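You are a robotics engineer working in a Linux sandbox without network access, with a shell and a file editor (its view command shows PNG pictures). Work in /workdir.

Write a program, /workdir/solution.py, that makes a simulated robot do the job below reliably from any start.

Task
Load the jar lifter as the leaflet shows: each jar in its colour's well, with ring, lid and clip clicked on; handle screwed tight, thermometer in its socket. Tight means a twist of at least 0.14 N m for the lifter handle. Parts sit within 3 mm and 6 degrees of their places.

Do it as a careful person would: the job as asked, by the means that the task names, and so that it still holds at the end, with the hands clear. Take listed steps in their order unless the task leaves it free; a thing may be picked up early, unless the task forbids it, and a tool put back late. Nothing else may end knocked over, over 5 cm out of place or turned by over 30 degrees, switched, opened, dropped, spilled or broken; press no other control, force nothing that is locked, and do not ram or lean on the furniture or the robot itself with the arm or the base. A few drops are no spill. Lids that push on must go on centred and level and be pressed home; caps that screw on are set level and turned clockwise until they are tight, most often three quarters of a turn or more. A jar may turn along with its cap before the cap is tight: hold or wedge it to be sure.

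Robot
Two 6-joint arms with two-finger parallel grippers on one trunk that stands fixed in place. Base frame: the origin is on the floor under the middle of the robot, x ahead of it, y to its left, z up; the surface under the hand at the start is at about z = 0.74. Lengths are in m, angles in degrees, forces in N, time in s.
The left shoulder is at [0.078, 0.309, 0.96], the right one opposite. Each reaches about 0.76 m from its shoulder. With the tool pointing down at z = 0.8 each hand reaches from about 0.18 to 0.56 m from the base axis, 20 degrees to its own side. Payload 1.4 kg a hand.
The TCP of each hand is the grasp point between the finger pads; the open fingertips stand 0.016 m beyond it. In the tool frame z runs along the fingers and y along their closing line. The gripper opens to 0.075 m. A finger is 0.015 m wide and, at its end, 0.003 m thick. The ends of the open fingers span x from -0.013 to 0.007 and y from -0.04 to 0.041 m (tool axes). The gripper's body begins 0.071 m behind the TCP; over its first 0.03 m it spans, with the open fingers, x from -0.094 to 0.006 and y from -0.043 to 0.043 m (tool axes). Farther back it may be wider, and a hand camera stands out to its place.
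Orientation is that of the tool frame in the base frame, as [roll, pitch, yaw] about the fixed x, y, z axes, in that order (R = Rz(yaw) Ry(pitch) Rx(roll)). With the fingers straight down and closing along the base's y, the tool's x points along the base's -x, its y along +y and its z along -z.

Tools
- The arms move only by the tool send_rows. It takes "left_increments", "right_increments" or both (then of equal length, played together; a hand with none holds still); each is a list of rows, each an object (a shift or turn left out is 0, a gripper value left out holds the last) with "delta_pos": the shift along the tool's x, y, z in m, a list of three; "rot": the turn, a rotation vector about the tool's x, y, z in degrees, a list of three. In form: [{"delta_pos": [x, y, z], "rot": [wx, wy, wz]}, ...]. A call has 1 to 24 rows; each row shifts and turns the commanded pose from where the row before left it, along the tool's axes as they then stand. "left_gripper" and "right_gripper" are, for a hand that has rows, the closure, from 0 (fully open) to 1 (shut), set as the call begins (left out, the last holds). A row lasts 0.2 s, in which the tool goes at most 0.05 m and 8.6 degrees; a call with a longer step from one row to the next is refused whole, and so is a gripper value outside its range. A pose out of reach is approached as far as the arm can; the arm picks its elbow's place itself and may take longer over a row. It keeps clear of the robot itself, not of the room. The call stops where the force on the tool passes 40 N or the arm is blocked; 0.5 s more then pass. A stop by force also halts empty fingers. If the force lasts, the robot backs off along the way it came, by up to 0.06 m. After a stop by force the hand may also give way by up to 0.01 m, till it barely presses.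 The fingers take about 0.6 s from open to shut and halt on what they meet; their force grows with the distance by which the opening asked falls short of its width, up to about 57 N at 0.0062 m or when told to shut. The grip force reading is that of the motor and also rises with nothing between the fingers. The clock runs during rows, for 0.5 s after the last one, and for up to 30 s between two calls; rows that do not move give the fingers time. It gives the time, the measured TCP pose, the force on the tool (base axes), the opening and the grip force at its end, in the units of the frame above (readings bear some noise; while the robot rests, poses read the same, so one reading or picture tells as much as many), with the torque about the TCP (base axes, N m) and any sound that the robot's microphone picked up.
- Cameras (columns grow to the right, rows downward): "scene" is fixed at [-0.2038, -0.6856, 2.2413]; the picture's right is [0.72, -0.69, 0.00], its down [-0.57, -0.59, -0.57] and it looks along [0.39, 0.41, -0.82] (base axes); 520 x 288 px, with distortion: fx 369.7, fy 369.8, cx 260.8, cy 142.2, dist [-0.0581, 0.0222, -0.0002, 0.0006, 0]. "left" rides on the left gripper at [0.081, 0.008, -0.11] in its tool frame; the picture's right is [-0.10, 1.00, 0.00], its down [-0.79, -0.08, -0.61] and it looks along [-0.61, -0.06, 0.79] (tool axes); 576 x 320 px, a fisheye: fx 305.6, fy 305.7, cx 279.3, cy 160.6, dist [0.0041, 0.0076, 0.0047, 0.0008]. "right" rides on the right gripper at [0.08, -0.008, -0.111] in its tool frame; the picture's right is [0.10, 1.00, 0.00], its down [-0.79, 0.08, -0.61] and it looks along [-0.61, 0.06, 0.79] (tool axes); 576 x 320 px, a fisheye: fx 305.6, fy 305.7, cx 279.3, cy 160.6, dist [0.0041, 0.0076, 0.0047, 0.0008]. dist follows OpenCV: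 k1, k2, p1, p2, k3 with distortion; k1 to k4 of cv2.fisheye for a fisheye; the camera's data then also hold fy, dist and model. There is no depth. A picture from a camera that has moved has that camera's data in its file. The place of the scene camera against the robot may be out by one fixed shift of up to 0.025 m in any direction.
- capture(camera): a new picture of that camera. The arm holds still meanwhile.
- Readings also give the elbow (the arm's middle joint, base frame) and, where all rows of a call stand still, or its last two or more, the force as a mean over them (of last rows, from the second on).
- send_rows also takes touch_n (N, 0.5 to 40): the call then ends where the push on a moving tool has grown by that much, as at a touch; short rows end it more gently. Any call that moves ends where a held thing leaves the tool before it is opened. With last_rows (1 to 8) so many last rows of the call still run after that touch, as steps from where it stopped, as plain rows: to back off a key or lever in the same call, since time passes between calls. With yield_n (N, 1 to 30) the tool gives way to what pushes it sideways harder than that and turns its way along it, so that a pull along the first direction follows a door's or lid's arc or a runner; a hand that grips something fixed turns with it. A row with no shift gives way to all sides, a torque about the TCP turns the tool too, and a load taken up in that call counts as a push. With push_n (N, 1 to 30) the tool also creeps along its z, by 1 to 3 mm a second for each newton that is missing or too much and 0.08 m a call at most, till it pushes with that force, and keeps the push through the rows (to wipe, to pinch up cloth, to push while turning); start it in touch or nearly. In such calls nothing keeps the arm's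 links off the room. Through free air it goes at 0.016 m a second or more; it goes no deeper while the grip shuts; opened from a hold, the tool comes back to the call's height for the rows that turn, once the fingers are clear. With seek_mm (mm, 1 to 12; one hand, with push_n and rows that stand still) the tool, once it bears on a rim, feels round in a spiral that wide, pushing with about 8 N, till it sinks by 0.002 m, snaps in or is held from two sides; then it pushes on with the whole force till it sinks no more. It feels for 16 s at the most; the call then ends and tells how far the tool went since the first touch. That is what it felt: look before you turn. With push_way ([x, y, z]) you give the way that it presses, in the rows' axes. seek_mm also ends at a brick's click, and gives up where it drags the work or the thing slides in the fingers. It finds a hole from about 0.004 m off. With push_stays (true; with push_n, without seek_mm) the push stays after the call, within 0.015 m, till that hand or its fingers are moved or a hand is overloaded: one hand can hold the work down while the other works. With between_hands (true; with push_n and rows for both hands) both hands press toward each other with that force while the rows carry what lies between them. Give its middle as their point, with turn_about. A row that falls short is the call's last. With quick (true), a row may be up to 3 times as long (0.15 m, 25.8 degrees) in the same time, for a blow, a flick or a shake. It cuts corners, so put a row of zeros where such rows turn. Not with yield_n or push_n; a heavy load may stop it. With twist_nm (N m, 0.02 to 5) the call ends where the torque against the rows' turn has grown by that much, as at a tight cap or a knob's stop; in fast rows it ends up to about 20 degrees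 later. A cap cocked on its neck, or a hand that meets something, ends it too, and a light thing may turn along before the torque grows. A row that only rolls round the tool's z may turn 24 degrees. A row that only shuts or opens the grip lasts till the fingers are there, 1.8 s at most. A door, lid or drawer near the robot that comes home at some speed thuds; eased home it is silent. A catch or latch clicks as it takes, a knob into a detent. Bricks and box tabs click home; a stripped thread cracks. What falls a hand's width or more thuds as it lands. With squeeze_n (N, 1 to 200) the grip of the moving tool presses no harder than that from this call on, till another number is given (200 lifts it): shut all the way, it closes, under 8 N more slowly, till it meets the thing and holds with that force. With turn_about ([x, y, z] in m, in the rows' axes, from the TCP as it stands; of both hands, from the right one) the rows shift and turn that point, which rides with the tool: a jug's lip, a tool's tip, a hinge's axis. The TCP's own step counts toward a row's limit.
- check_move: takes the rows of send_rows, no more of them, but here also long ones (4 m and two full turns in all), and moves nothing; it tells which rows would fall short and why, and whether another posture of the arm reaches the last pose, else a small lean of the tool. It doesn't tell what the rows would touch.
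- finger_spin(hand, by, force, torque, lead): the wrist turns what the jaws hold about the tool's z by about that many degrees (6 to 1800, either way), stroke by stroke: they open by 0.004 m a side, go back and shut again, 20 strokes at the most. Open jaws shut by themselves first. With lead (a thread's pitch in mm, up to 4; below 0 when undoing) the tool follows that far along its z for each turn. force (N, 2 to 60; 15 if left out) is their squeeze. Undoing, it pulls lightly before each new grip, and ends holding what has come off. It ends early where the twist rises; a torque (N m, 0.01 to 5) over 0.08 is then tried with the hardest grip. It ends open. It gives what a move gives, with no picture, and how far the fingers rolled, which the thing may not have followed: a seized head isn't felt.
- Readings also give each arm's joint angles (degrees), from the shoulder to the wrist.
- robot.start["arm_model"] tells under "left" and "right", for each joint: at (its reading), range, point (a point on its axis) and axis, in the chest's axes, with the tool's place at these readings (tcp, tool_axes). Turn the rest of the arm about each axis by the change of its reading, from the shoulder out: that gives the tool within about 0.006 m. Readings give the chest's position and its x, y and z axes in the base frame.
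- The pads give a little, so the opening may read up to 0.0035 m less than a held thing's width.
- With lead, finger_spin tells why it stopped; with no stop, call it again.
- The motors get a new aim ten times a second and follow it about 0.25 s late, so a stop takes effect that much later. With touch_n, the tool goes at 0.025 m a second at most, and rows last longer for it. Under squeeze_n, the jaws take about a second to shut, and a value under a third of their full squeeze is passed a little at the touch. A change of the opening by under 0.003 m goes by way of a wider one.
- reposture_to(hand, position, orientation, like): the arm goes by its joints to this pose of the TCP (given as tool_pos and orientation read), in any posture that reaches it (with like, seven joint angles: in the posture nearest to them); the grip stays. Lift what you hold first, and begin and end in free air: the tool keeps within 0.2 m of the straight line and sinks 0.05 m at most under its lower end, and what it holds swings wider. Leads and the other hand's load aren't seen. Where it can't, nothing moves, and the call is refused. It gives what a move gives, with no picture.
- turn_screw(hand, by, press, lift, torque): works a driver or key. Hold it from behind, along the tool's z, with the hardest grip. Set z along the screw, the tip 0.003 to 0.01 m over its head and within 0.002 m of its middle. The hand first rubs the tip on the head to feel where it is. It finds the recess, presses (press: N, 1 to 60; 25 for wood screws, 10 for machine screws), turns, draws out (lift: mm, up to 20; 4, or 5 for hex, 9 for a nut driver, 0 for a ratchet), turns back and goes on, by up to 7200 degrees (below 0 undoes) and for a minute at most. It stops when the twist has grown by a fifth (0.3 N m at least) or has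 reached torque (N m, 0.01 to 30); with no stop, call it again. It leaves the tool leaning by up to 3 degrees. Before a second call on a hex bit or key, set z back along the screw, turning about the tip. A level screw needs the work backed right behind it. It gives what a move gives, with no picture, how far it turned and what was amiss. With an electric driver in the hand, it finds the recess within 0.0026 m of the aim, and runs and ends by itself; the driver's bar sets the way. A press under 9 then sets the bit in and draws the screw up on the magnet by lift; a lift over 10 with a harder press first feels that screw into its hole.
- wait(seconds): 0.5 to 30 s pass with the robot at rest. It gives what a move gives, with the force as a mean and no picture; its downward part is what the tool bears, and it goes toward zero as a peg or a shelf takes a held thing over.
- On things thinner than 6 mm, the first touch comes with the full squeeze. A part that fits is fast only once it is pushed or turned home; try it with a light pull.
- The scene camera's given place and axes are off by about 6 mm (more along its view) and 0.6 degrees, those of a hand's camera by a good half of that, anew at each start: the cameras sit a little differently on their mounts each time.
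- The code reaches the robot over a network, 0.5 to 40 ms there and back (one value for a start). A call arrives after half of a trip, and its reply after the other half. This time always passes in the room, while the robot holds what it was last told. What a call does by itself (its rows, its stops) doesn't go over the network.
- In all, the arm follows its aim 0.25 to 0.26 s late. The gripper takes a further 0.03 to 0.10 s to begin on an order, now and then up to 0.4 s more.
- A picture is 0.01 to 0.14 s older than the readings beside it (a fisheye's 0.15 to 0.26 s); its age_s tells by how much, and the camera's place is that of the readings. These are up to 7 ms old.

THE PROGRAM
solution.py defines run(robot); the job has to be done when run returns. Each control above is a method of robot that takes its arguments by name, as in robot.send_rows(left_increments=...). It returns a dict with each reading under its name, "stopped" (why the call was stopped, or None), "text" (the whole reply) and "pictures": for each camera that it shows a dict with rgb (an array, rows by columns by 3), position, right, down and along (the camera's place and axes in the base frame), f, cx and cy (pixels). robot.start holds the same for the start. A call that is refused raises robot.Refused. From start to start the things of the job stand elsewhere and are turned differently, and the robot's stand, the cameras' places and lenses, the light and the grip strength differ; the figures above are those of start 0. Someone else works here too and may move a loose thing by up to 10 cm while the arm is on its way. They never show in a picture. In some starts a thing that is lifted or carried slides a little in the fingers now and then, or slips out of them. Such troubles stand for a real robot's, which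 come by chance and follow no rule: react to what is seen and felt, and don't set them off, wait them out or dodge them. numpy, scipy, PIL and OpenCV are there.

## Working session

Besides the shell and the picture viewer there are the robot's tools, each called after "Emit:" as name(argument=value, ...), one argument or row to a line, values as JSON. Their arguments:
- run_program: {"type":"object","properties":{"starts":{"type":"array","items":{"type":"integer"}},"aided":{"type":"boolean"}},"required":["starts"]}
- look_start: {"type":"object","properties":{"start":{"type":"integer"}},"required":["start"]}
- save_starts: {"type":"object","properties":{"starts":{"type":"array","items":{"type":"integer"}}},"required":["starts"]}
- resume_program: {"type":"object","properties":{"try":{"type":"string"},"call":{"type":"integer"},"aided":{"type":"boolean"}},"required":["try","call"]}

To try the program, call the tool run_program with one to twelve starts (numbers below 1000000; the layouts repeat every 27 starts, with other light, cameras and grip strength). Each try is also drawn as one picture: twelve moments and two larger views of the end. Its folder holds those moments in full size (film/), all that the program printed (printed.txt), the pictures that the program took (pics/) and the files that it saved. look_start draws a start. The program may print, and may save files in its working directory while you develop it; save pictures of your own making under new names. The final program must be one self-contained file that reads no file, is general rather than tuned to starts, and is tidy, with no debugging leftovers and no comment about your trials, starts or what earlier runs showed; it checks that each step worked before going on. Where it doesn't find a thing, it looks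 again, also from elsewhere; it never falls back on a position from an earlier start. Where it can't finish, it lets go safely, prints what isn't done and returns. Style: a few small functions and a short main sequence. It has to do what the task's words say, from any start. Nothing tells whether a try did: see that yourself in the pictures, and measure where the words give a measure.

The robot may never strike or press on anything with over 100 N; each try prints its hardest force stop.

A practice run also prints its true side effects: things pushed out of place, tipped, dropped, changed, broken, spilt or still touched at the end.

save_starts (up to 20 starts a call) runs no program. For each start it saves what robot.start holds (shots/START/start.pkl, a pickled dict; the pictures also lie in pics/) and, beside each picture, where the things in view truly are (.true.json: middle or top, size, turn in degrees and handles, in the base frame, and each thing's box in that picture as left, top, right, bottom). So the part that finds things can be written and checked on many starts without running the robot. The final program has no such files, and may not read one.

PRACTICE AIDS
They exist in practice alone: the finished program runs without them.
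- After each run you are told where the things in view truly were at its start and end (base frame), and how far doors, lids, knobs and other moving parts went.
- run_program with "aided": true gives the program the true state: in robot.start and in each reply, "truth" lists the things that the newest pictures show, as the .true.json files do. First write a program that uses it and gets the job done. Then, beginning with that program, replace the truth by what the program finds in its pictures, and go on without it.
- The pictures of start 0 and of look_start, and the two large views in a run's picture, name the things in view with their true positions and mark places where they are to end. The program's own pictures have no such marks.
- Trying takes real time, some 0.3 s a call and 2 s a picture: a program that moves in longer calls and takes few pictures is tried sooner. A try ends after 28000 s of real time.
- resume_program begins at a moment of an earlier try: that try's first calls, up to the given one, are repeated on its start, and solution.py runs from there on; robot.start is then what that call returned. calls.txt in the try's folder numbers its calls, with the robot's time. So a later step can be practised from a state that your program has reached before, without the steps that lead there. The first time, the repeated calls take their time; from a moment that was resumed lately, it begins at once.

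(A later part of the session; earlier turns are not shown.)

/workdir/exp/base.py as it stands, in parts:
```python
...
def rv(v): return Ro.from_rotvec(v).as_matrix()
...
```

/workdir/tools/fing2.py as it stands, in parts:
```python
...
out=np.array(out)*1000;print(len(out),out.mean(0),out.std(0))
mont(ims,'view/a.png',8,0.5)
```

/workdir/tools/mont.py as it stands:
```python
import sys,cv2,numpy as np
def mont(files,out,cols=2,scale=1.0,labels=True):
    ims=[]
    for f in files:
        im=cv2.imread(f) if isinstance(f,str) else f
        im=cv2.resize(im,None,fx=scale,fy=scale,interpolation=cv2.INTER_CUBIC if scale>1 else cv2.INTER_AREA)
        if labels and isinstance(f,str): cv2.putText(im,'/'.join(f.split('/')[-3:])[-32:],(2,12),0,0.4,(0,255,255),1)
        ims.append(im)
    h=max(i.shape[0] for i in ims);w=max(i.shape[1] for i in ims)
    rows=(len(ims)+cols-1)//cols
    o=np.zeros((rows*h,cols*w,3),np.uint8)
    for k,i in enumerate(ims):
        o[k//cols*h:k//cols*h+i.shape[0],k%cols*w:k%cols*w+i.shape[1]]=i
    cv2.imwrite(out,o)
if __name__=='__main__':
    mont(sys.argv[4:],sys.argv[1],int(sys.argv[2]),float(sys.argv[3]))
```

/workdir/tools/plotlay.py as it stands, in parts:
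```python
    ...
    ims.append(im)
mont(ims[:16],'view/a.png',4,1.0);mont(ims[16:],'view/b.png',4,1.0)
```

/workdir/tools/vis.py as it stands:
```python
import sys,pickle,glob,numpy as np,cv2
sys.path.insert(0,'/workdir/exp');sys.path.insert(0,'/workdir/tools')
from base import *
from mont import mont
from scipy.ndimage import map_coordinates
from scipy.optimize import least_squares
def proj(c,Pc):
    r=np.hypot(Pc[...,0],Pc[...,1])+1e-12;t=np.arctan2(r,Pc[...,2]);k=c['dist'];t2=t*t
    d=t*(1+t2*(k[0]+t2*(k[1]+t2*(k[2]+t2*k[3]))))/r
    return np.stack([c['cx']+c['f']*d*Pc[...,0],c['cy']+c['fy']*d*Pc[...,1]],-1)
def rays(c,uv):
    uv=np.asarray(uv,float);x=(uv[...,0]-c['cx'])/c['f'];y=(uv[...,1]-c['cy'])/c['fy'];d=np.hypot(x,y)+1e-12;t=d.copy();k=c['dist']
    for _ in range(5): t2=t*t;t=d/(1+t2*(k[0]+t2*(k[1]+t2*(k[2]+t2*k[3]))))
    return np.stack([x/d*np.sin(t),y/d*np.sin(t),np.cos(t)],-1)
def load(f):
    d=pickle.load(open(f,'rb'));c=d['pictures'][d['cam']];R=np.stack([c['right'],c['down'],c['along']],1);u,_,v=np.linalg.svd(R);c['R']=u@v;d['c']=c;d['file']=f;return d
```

View /workdir/view/lay_a.png

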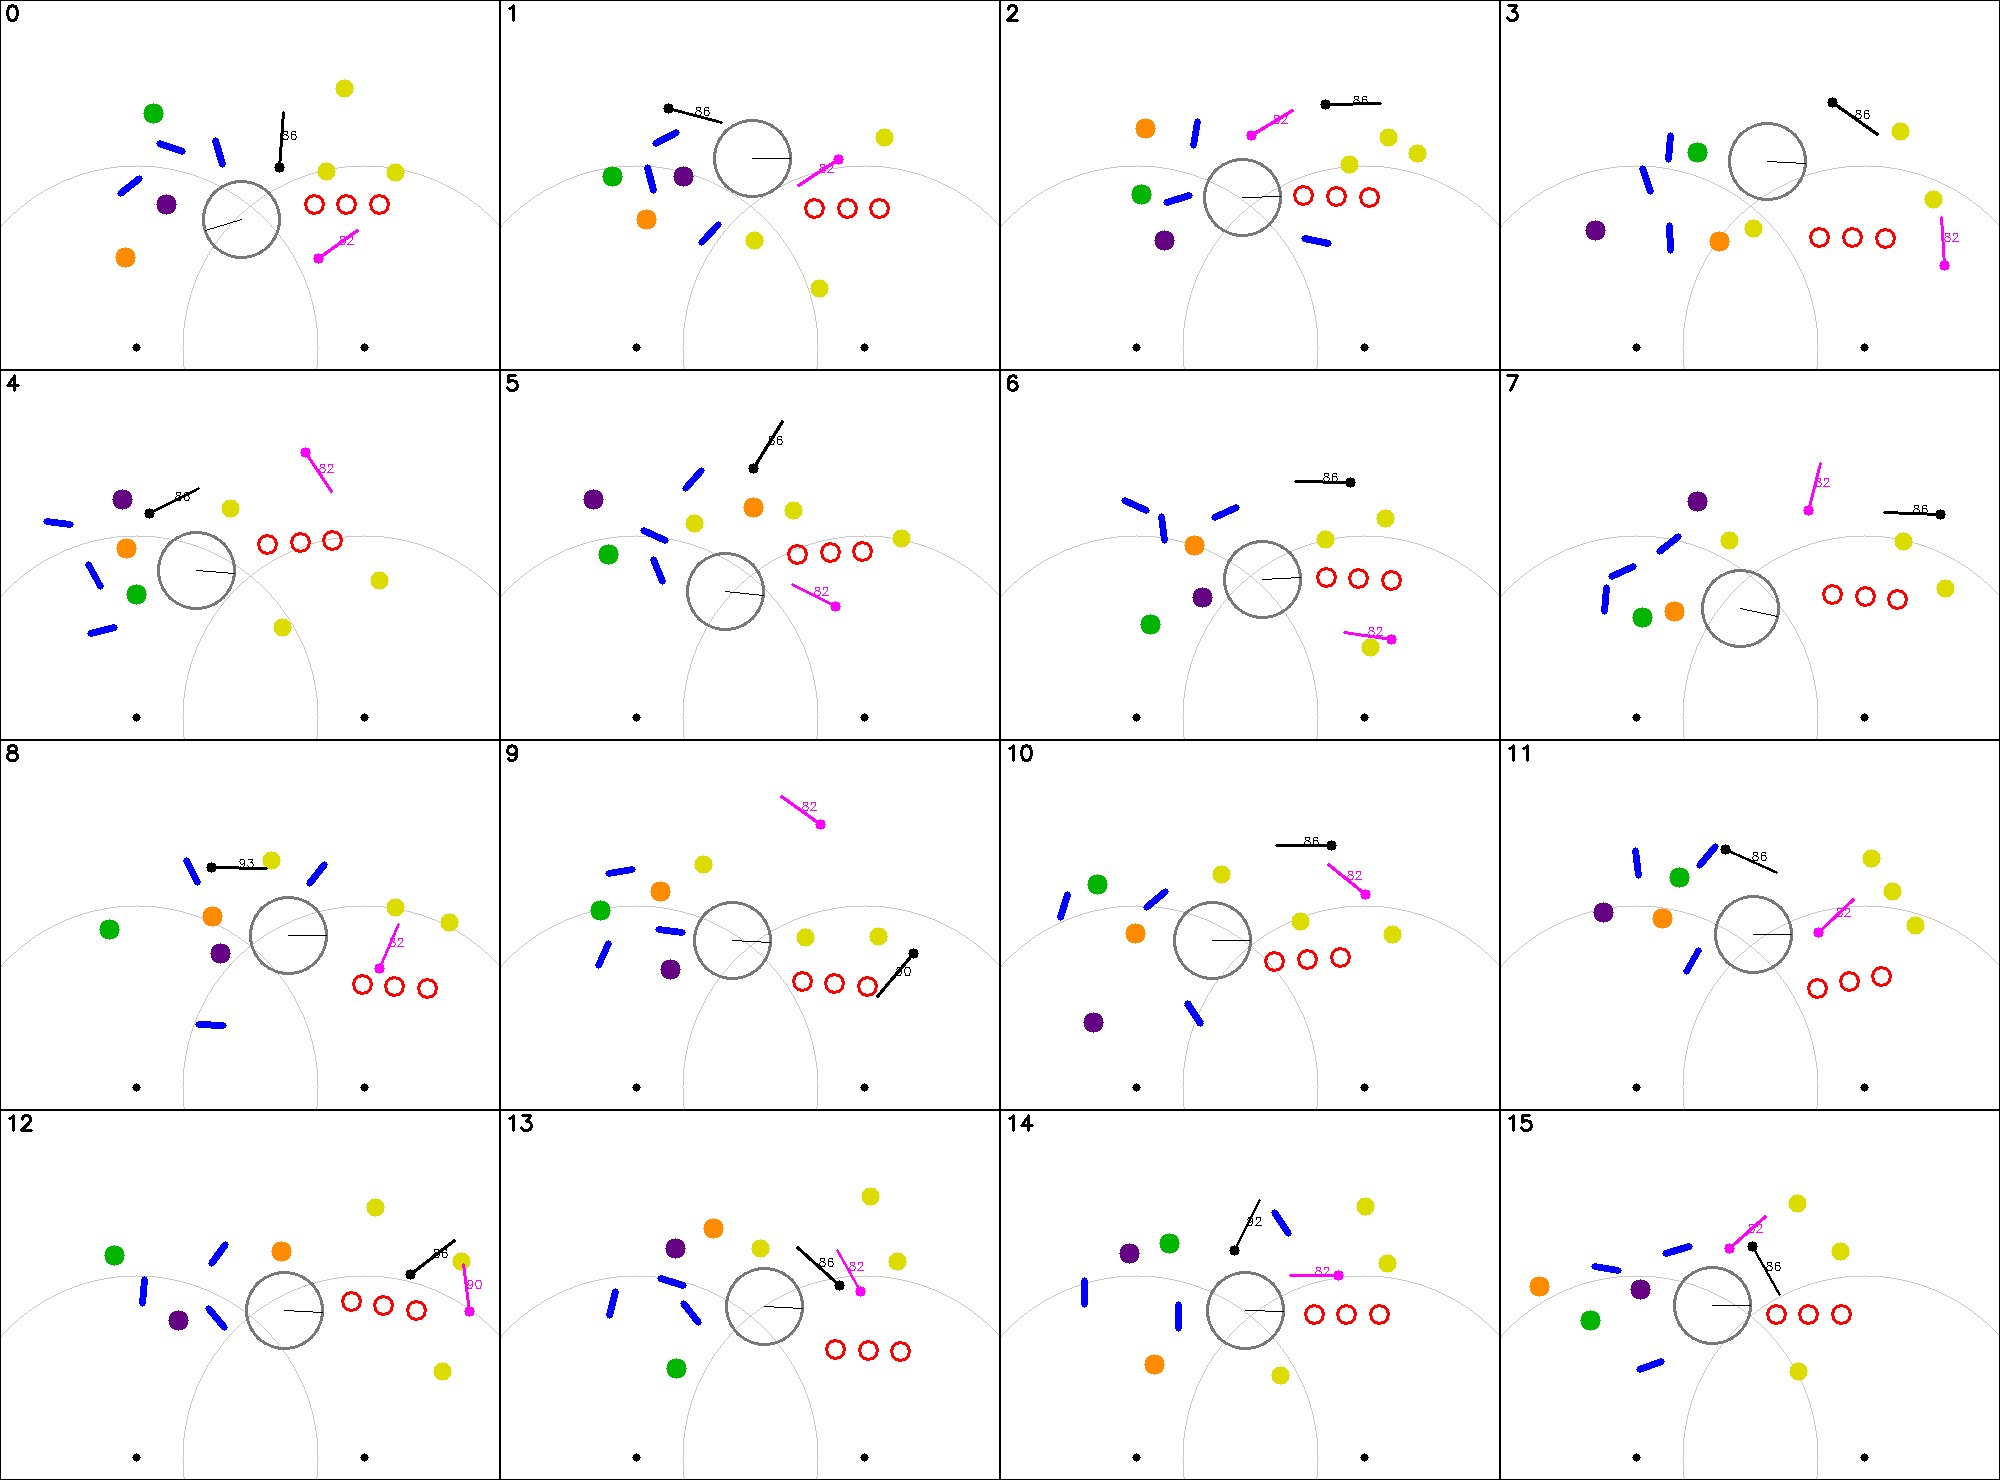

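View /workdir/view/lay_b.png

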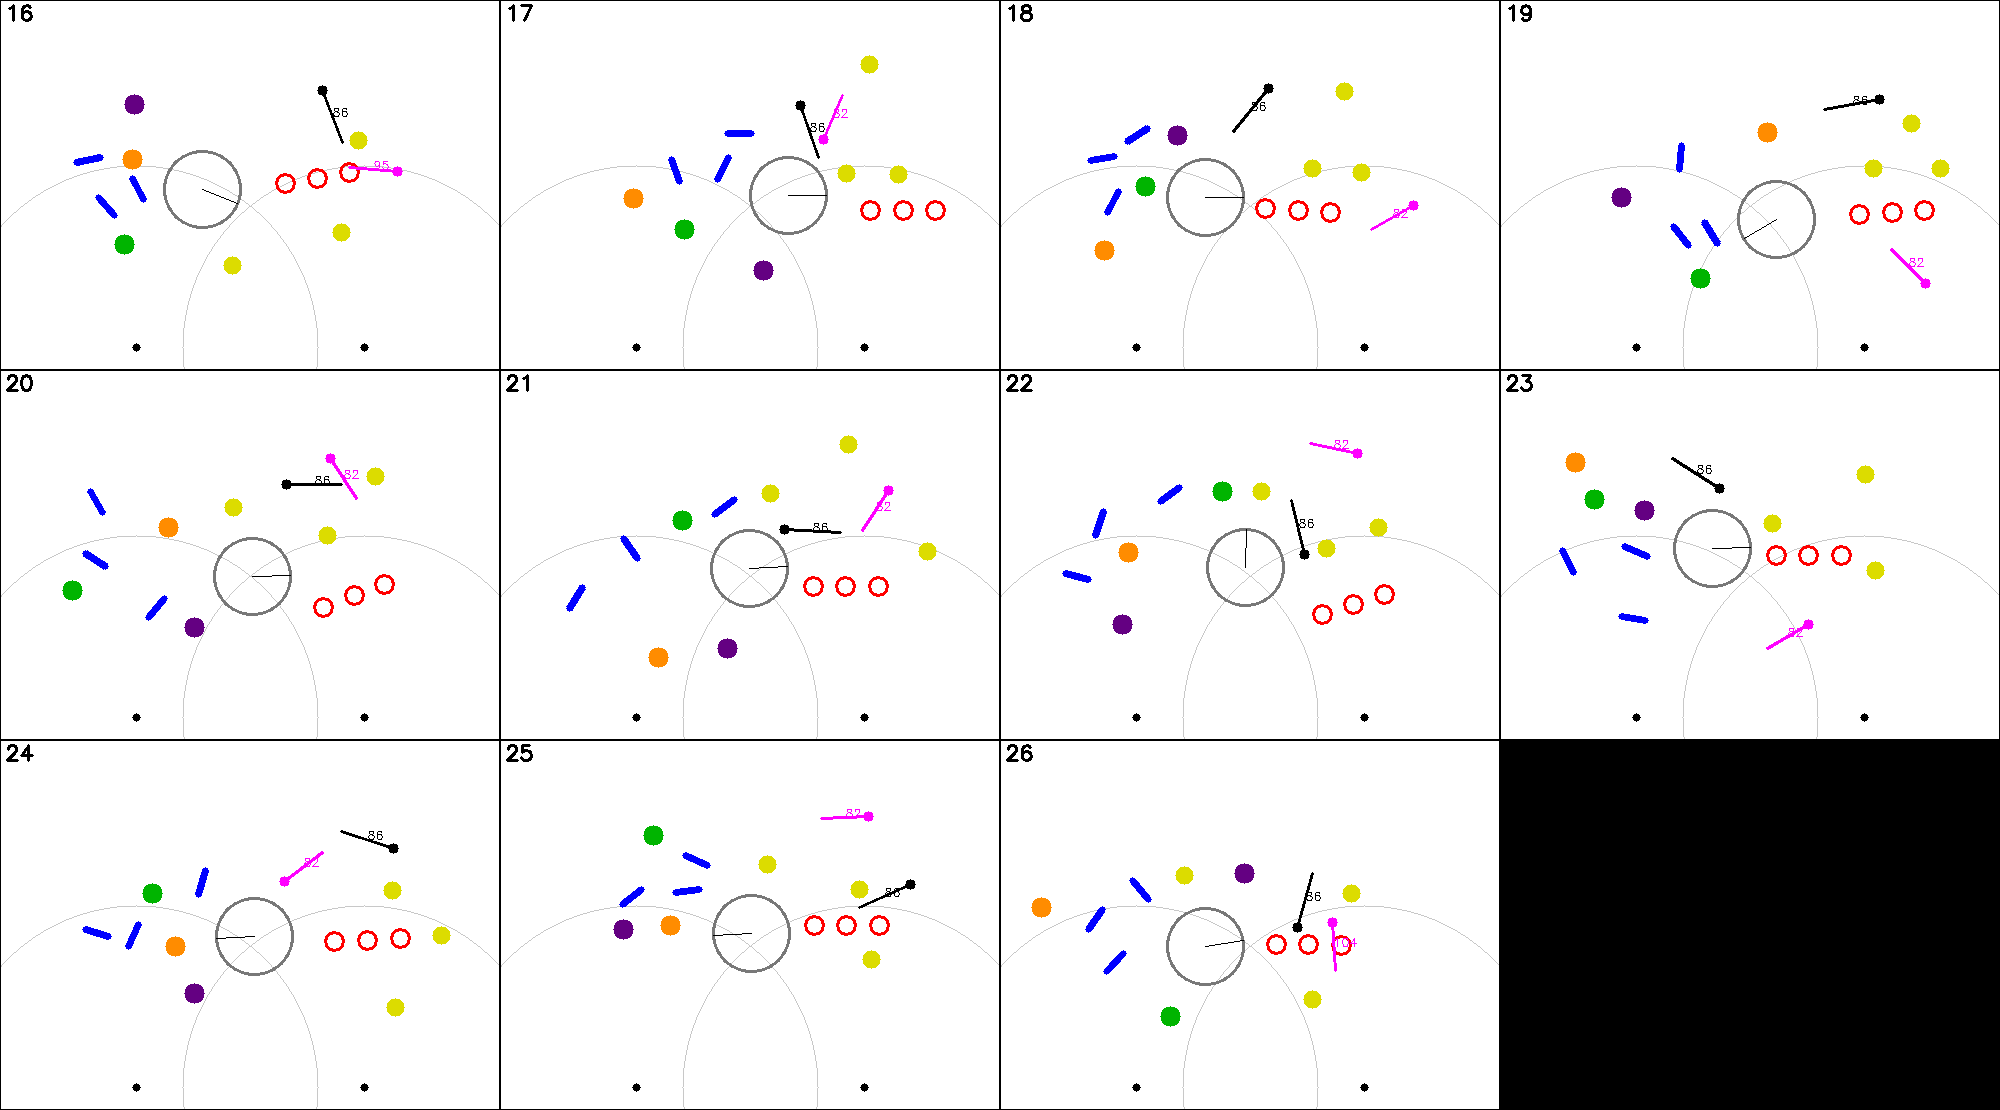

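View /workdir/view/r4.png

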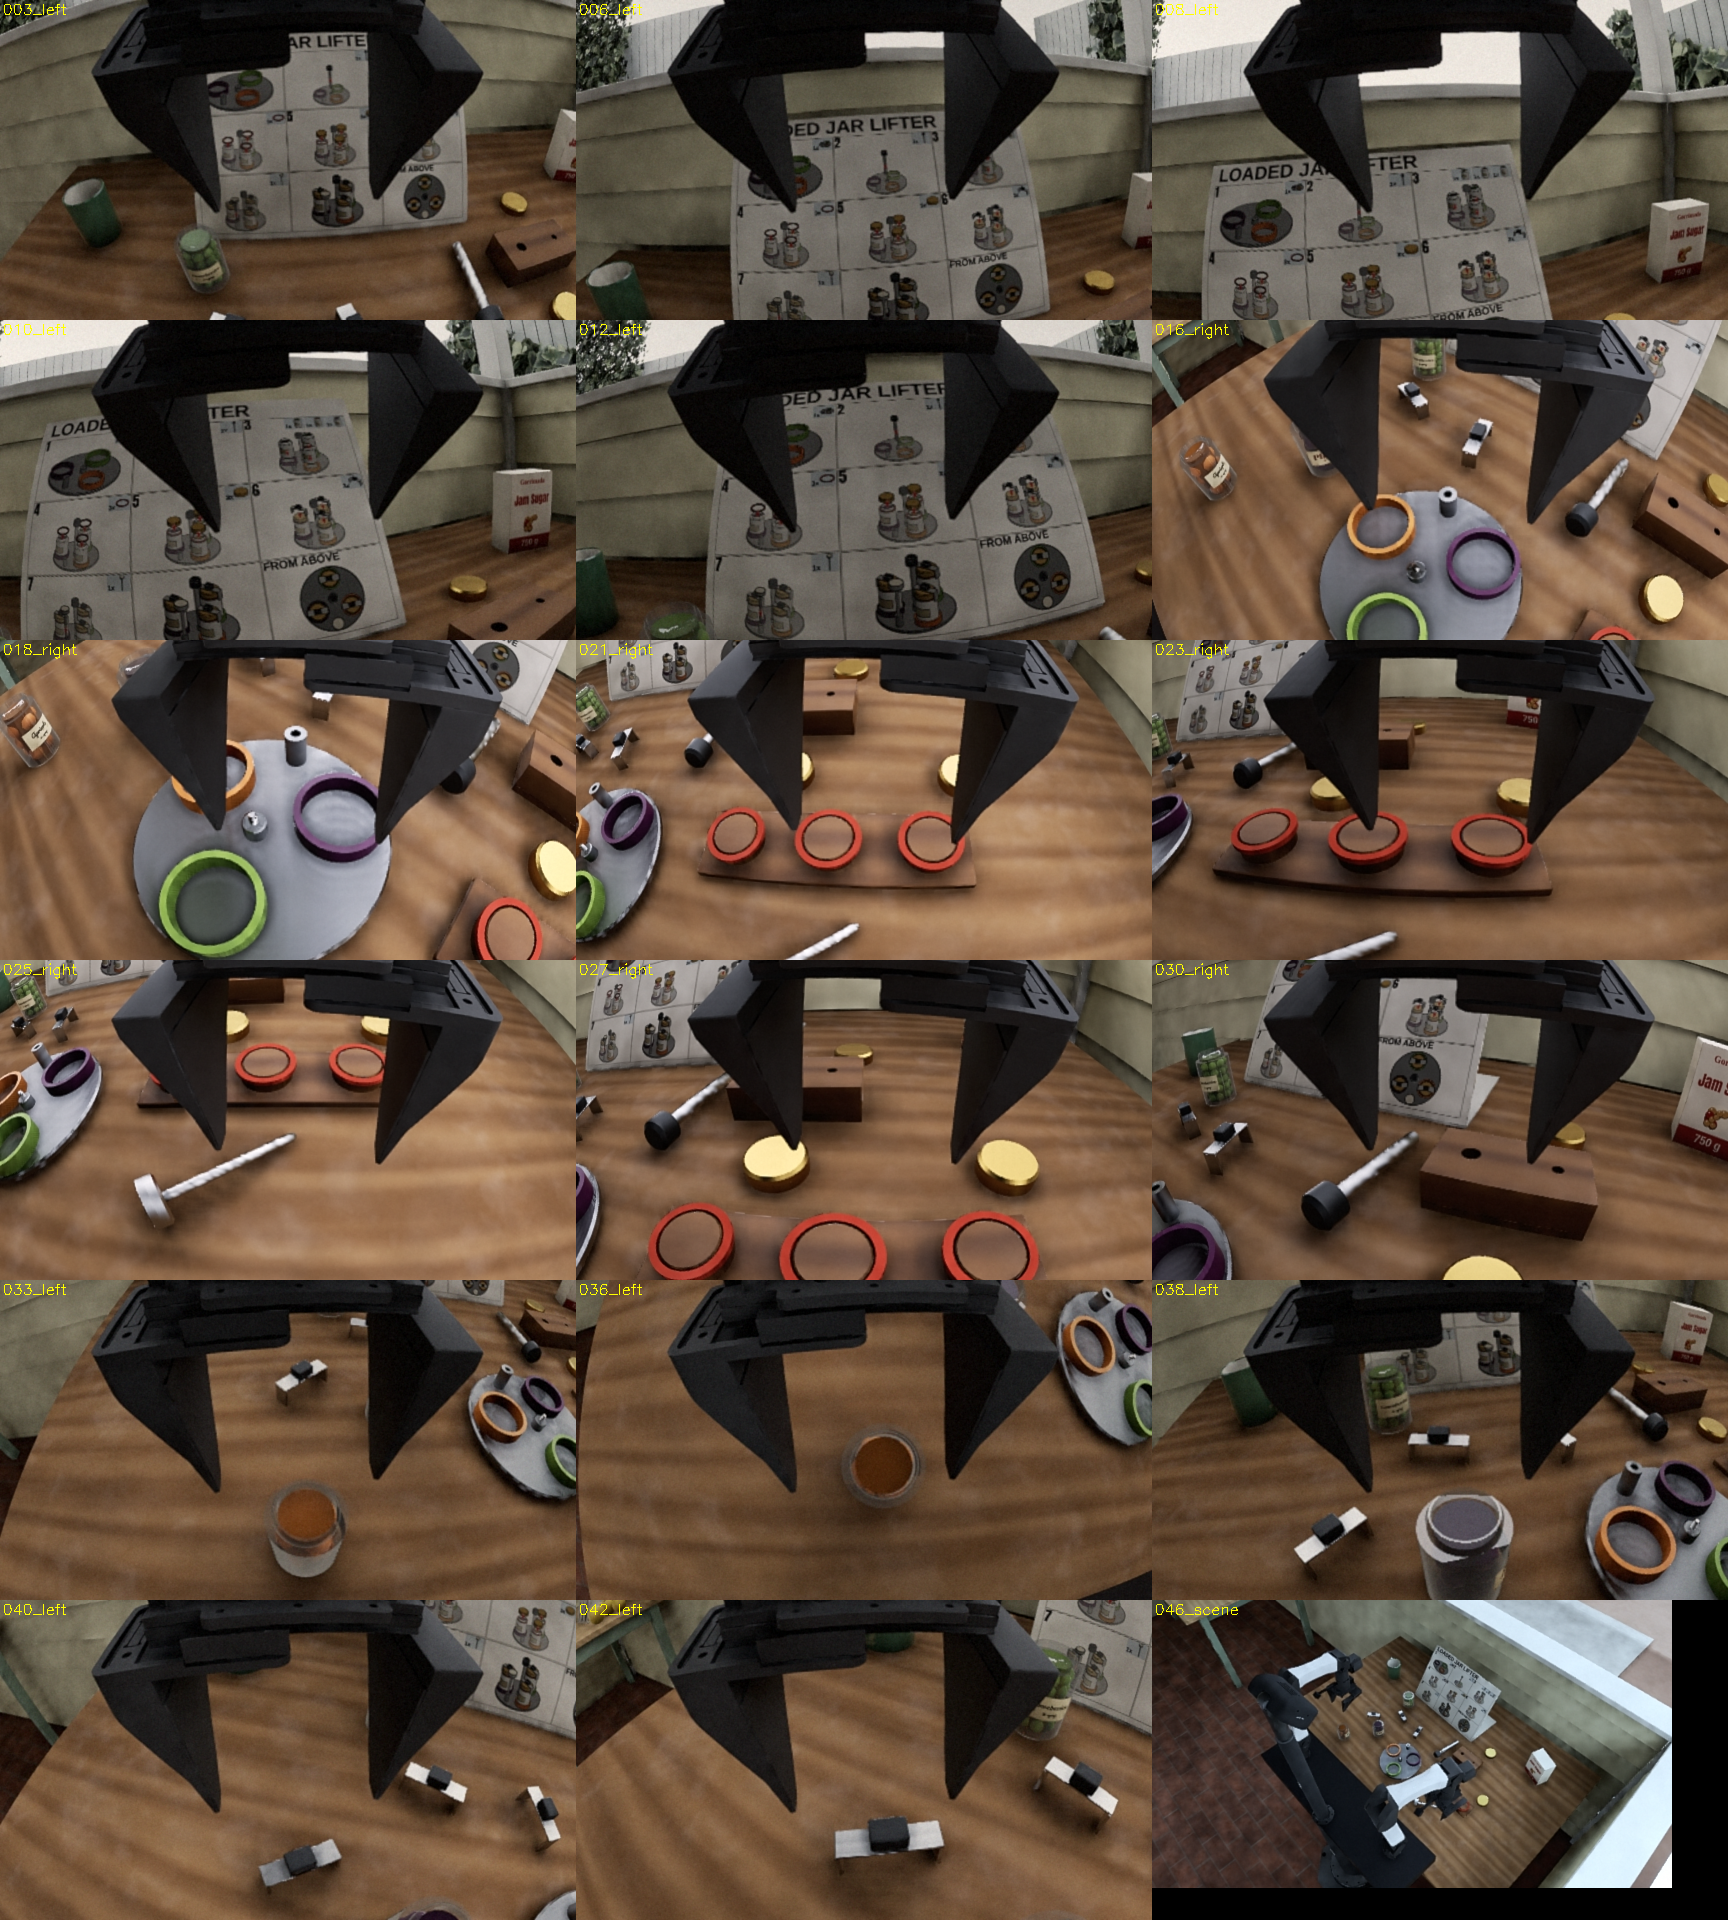

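View /workdir/view/r5.png

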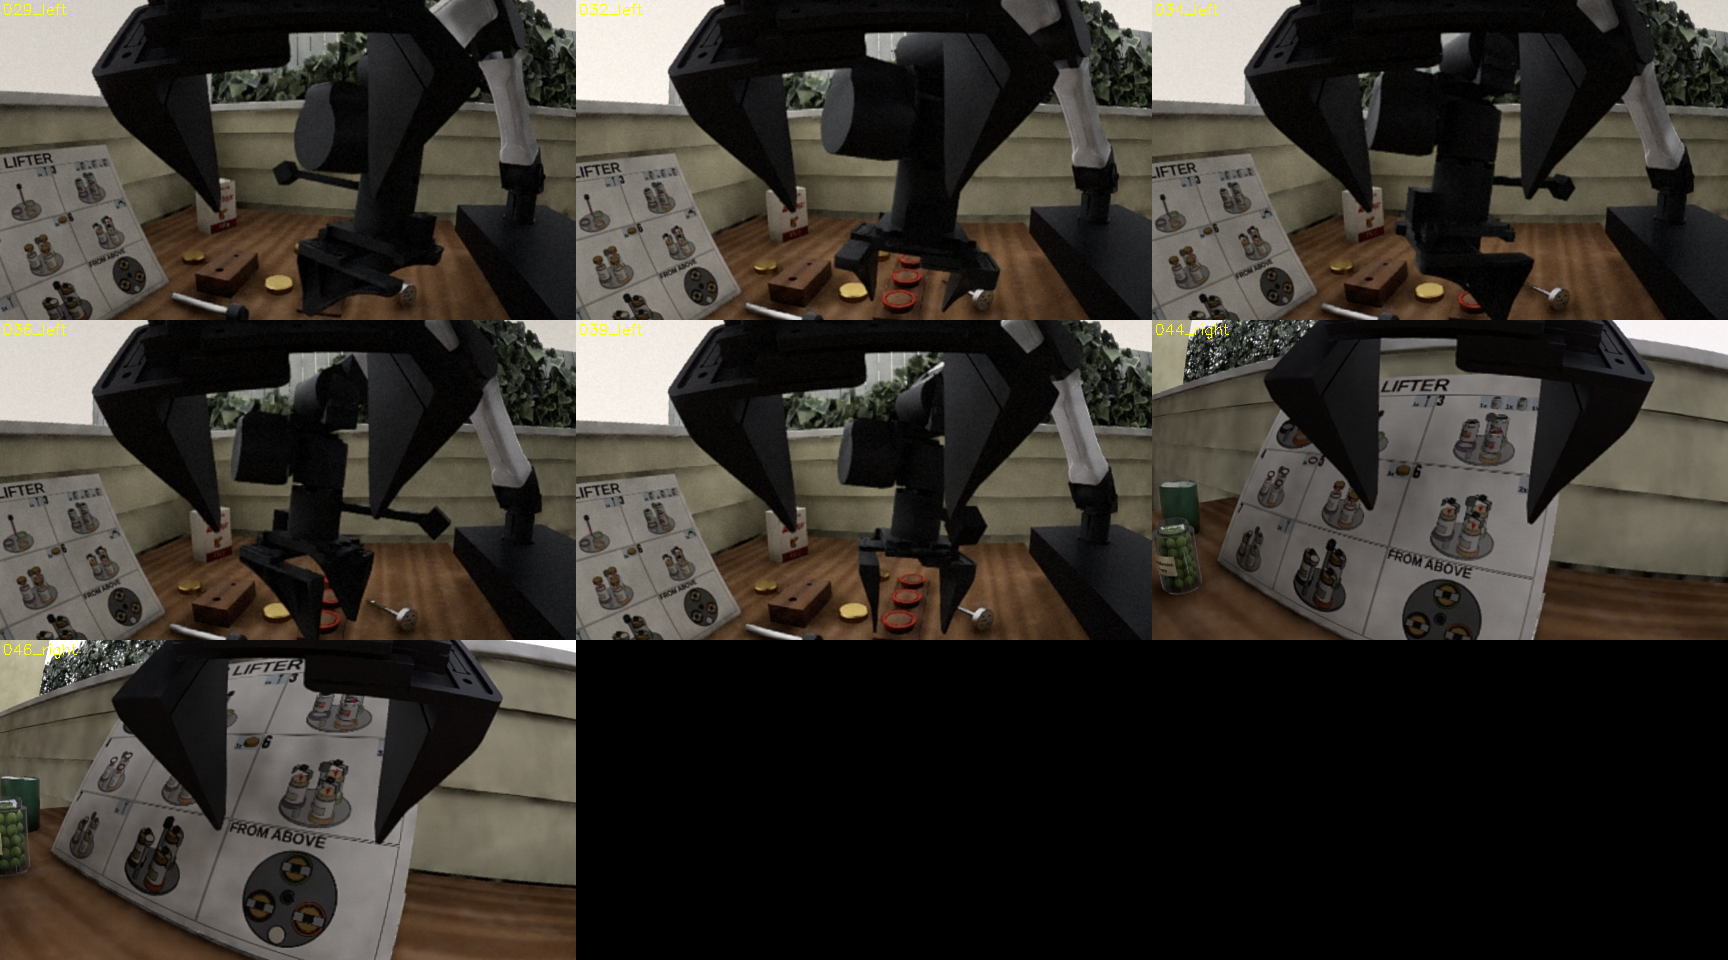

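```bash
cd /workdir && cat tools/fing2.py | head -60; cat > tools/fing3.py <<'EOF'
from vis import *
D=[load(f) for f in sorted(glob.glob('runs/009_start8/snap*.pkl'))]
ims=[]
for tag in ('open','survey'):
    S=[d['c']['rgb'].astype('f4') for d in D if d['cam']=='right' and (d['tag']=='survey')==(tag=='survey')]
    m=np.mean(S,0);m=np.clip((m/160)**0.6*255,0,255).astype('u1')
    im=cv2.resize(m[100:,60:500,::-1],None,fx=4,fy=4,interpolation=cv2.INTER_CUBIC)
    for u in range(60,500,20): cv2.line(im,((u-60)*4+2,0),((u-60)*4+2,8),(0,0,0),1);cv2.putText(im,str(u),((u-60)*4-10,22),0,0.45,(0,0,0),1)
    for v in range(100,320,20): cv2.line(im,(0,(v-100)*4+2),(8,(v-100)*4+2),(0,0,0),1);cv2.putText(im,str(v),(10,(v-100)*4+6),0,0.45,(0,0,0),1)
    ims.append(im)
mont(ims,'view/a.png',1)
ims=[cv2.imread(f'shots/{s}/pics/000_right.png')[::-1,::-1] for s in range(28)]
mont(ims,'view/b.png',7,0.45)
EOF
python3 tools/fing3.py
```

```text
from vis import *
MR={'left':np.array([[-0.0975,-0.7871,-0.6091],[0.9952,-0.0771,-0.0597],[0,-0.612,0.7908]]),'right':np.array([[0.0975,-0.7871,-0.6091],[0.9952,0.0771,0.0597],[0,-0.612,0.7908]])}
MP={'left':np.array([0.0803,0.0079,-0.1108]),'right':np.array([0.0803,-0.0079,-0.1108])}
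ims=[];out=[]
for h in SH:
    for s in range(40):
        d=pickle.load(open(f'shots/{s}/start.pkl','rb'));c=d['pictures'][h];im=c['rgb'].astype('f4');T=[]
        for sg in (-1,1):
            u,v=np.round(proj(c,(np.array([-0.006,sg*0.0375,0.012])-MP[h])@MR[h])).astype(int)
            P=cv2.resize(im[v-25:v+75,u-25:u+25],None,fx=8,fy=8,interpolation=cv2.INTER_CUBIC);P=cv2.GaussianBlur(P,(0,0),4)
            top=P[:80].reshape(-1,3)
            R=P[...,0];fg=np.percentile(R[300:],10);bg=np.median(R[:250]);m=(R<(fg+bg)/2).astype('u1');n,l=cv2.connectedComponents(m);k=np.bincount(l[-1][l[-1]>0]).argmax();m=l==k
            wood=(P[...,0]>1.35*P[...,2])&(P[...,0]<1.7*P[...,1])&(P[...,0]>1.15*P[...,1])
            if wood[cv2.dilate(m.astype('u1'),np.ones((25,25)))==0].mean()<0.995: continue
            y0=np.where(m.any(1))[0][0];ys=np.arange(y0+60,790);xs=np.array([np.where(m[y])[0][0 if sg>0 else -1] for y in ys]);a=np.polyfit(ys,xs,1)
            f=lambda y:rays(c,[u-25+(np.polyval(a,y)+.5)/8-.5,v-25+(y+.5)/8-.5])@MR[h].T
            T.append((f(y0),f(y0+600)))
            if len(ims)<8: Q=np.clip(P[...,::-1],0,255).astype('u1').copy();cv2.line(Q,(int(np.polyval(a,y0)),y0),(int(np.polyval(a,799)),799),(0,255,0));ims.append(Q[:500])
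        if len(T)==2:
            r=[]
            for j in (0,1):
                a,b=T[0][j],T[1][j];a=a/np.hypot(a[0],a[2]);b=b/np.hypot(b[0],b[2]);t=0.075/(b[1]-a[1]);r+=list(MP[h]+(a+b)/2*t)
            out.append(r);print(h,s,np.round(np.array(r)*1000,1))
out=np.array(out)*1000;print(len(out),out.mean(0),out.std(0))
mont(ims,'view/a.png',8,0.5)
```

View /workdir/view/a.png

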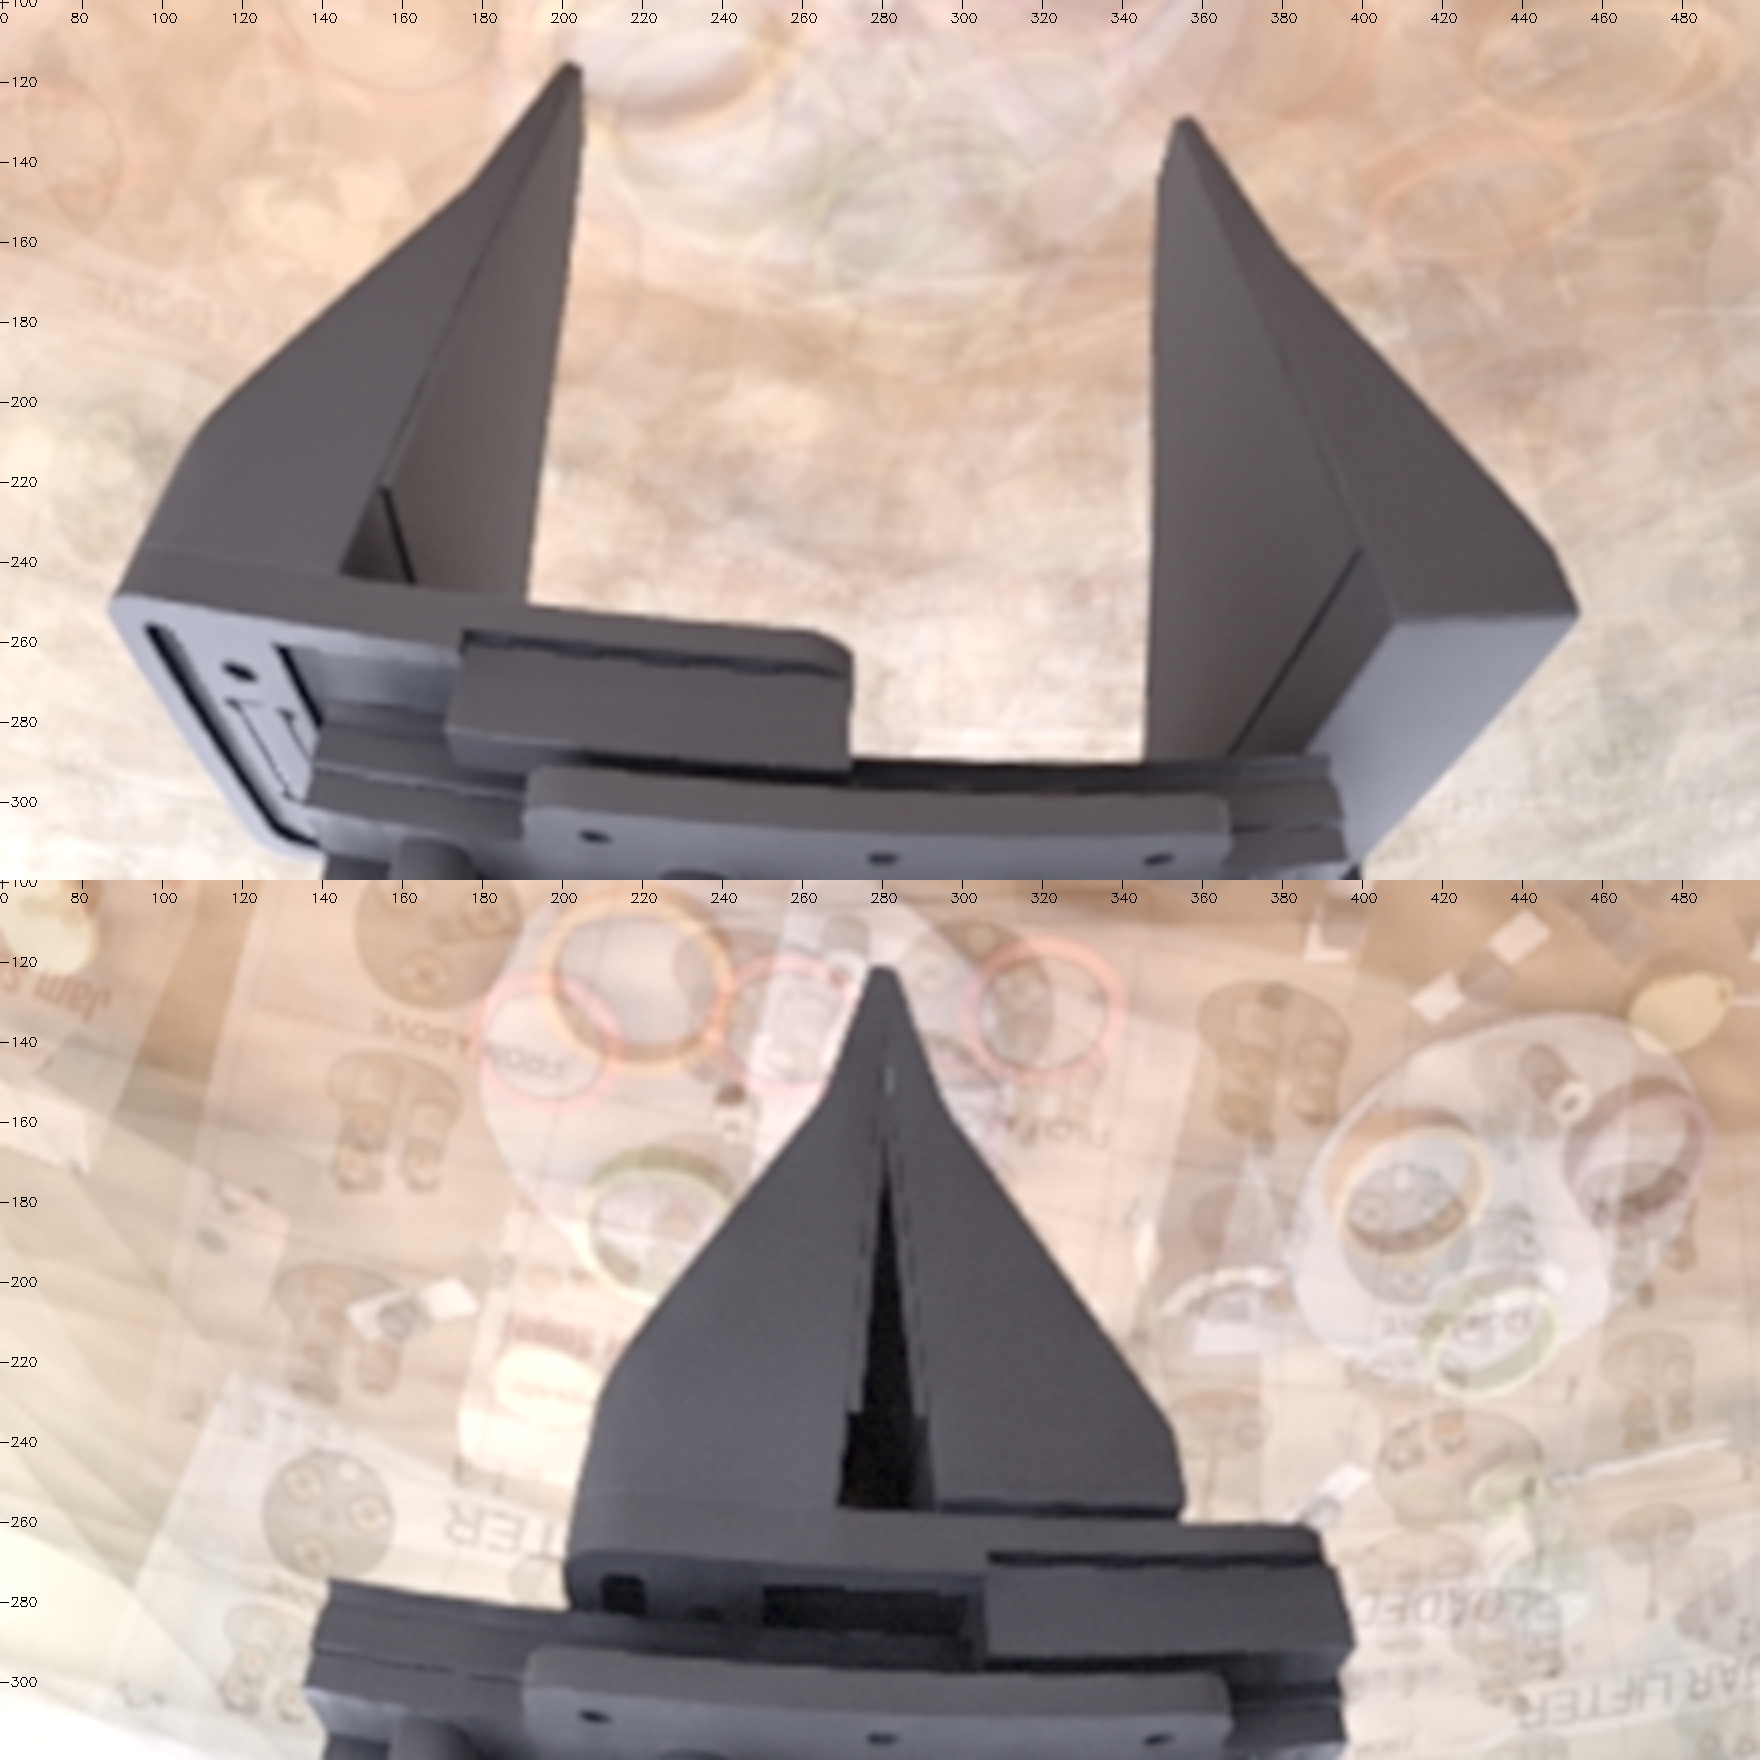

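View /workdir/view/b.png

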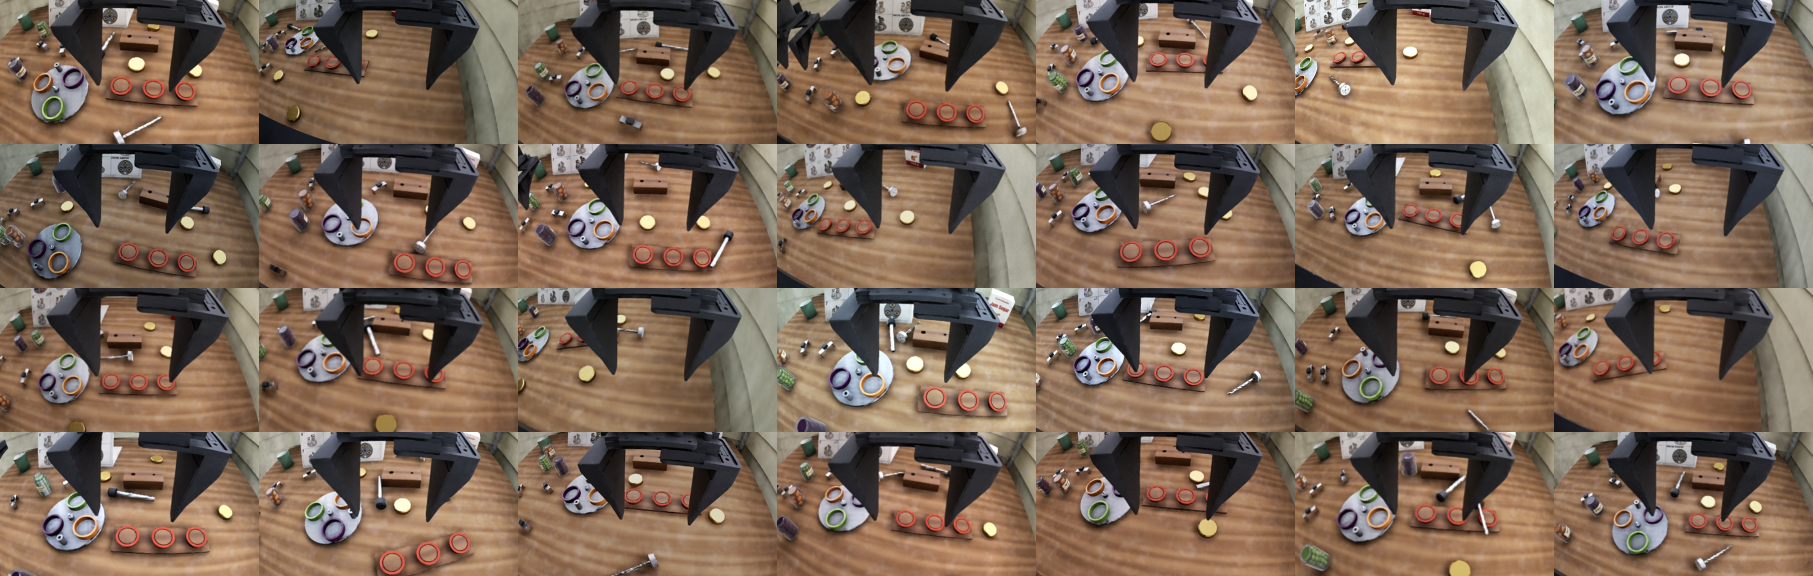

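```bash
cd /workdir && cat > tools/fing4.py <<'EOF'
from vis import *
D=[load(f) for f in sorted(glob.glob('runs/009_start8/snap*.pkl'))];D=[d for d in D if d['cam']=='right'];c=D[0]['c']
print([d['last']['right_opening'] for d in D])
MR=np.array([[0.0975,-0.7871,-0.6091],[0.9952,0.0771,0.0597],[0,-0.612,0.7908]]);MP=np.array([0.0803,-0.0079,-0.1108])
O={'tipin':[(578,63),(1176,118),None,None],'tipout':[(565,63),(1193,119),(872,968),(893,968)],'kink':[(468,187),(1281,256),(820,1104),(946,1114)],'shoulder':[(200,428),(1550,545),(606,1380),(1170,1425)],
'baseout':[None,(1581,610),None,(1184,1500)],'basein':[None,(1393,621),None,(935,1498)],'backtip':[(585,118),(1159,177),None,None],'infront':[(385,487),(1362,548),(848,1412),(926,1417)],
'slideout':[(108,602),None,(566,1560),None],'slideend':[(850,650),None,(1323,1545),None],'rackcorner':[(462,632),None,(987,1552),None]}
K=list(O)
def res(x):
    out=[]
    for i,k in enumerate(K):
        for o,(sg,op,dy) in zip(O[k],[(-1,.075,0),(1,.075,0),(-1,0,880),(1,0,880)]):
            if o is None: continue
            P=x[6+3*i:9+3*i]/1000;P=np.array([P[0],sg*(P[1]+op/2),P[2]])
            out+=list(proj(c,(P-MP-x[:3]/1000)@MR@rv(np.radians(x[3:6])))-[60+(o[0]-1.5)/4,100+(o[1]-dy-1.5)/4])
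    return np.r_[out,x[:3]/3,x[3:6]/0.35]
r=least_squares(res,np.zeros(6+3*len(K)));print(r.x[:6]);print(np.round(r.fun,1))
for i,k in enumerate(K): print(k,np.round(r.x[6+3*i:9+3*i],1))
Rm=MR@rv(np.radians(r.x[3:6]));pm=MP+r.x[:3]/1000
for o,y in (((528,603),-.0375),((1143,760),.0375),((560,350),-.0375),((1153,400),.0375)):
    d=rays(c,[60+(o[0]-1.5)/4,100+(o[1]-1.5)/4])@Rm.T;print(o,(pm+d*(y-pm[1])/d[1])*1000)
print(D[0]['last']['text'])
EOF
python3 tools/fing4.py
```

```text
[0.0, 0.0, 0.0, 0.0, 0.0, 0.0749, 0.0749, 0.0749, 0.0749, 0.0749, 0.0749, 0.0749, 0.0749, 0.0749, 0.0749, 0.0749, 0.0749, 0.0749, 0.0749, 0.0749, 0.0749]
[-0.     -0.7291 -0.      0.0155  0.1482 -0.4491]
[ 0.  -0.  -0.   0.   1.3 -0.1  0.4  0.3  0.7 -0.2  1.6  0.4  1.2  0.9  0.4  1.1  0.5 -1.   1.2 -0.7 -4.4  3.8 -2.3 -1.4 -0.1 -0.6 -1.7 -2.4  0.   0.4  0.  -0.4  0.   0.6  0.  -0.5 -0.1  0.9  0.1
 -0.9  0.3 -0.6 -0.1  0.9  0.4 -0.1  0.7 -0.  -0.1  0.3  0.  -0.3 -0.   0.5 -0.  -0.6  0.1 -0.7 -0.   0.7 -0.  -0.2 -0.   0.   0.4 -1.3]
tipin [-1.9  3.4 30. ]
tipout [ 5.3  1.5 17.7]
kink [ 3.9  6.8 -8.3]
shoulder [  5.3  22.6 -49.1]
baseout [  6.6  22.4 -58.4]
basein [  6.1   3.3 -58.6]
backtip [-8.6  1.8 26. ]
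infront [  5.1   3.1 -50.2]
slideout [  4.1  23.1 -65.4]
slideend [  3.9 -34.7 -60.8]
rackcorner [  6.5  -6.8 -63.8]
(528, 603) [-39.4058 -37.5    -29.6852]
(1143, 760) [-50.1661  37.5    -39.8657]
(560, 350) [-23.7621 -37.5     -2.4616]
(1153, 400) [-24.8329  37.5     -1.9018]
time: 81.3
left_tool_pos: [0.1976, 0.4971, 0.9965]
left_orientation: [179.9, 0.0, -124.7]
left_force: [-1.0, -0.7, -1.1]
left_mean force: [-0.43, -1.18, -0.67]
left_torque: [0.03, -0.03, 0.03]
left_opening: 0.0749
left_finger_force: 0.0
left_joint angles: [-55.1, 2.7, 0.0, 98.1, 79.2, 90.1, 0.3]
left_elbow: [0.0789, 0.3259, 1.2241]
right_tool_pos: [0.2023, -0.3301, 0.9998]
right_orientation: [179.9, -2.7, 165.0]
right_force: [0.5, -0.6, 0.4]
right_mean force: [0.74, -0.18, 0.54]
right_torque: [0.04, -0.06, 0.01]
right_opening: 0.0
right_finger_force: 46.0
right_joint angles: [-12.8, -15.5, 0.0, 113.9, 84.2, 89.8, 2.2]
right_elbow: [0.0111, -0.2889, 1.2139]
right joints allow a turn about the tool's z of: [80.0, -90.0]
chest position: [0.0001, 0.0, 0.9601]
chest axes: [[1.0, 0.0, 0.0], [0.0, 1.0, 0.0], [0.0, 0.0, 1.0]]
```

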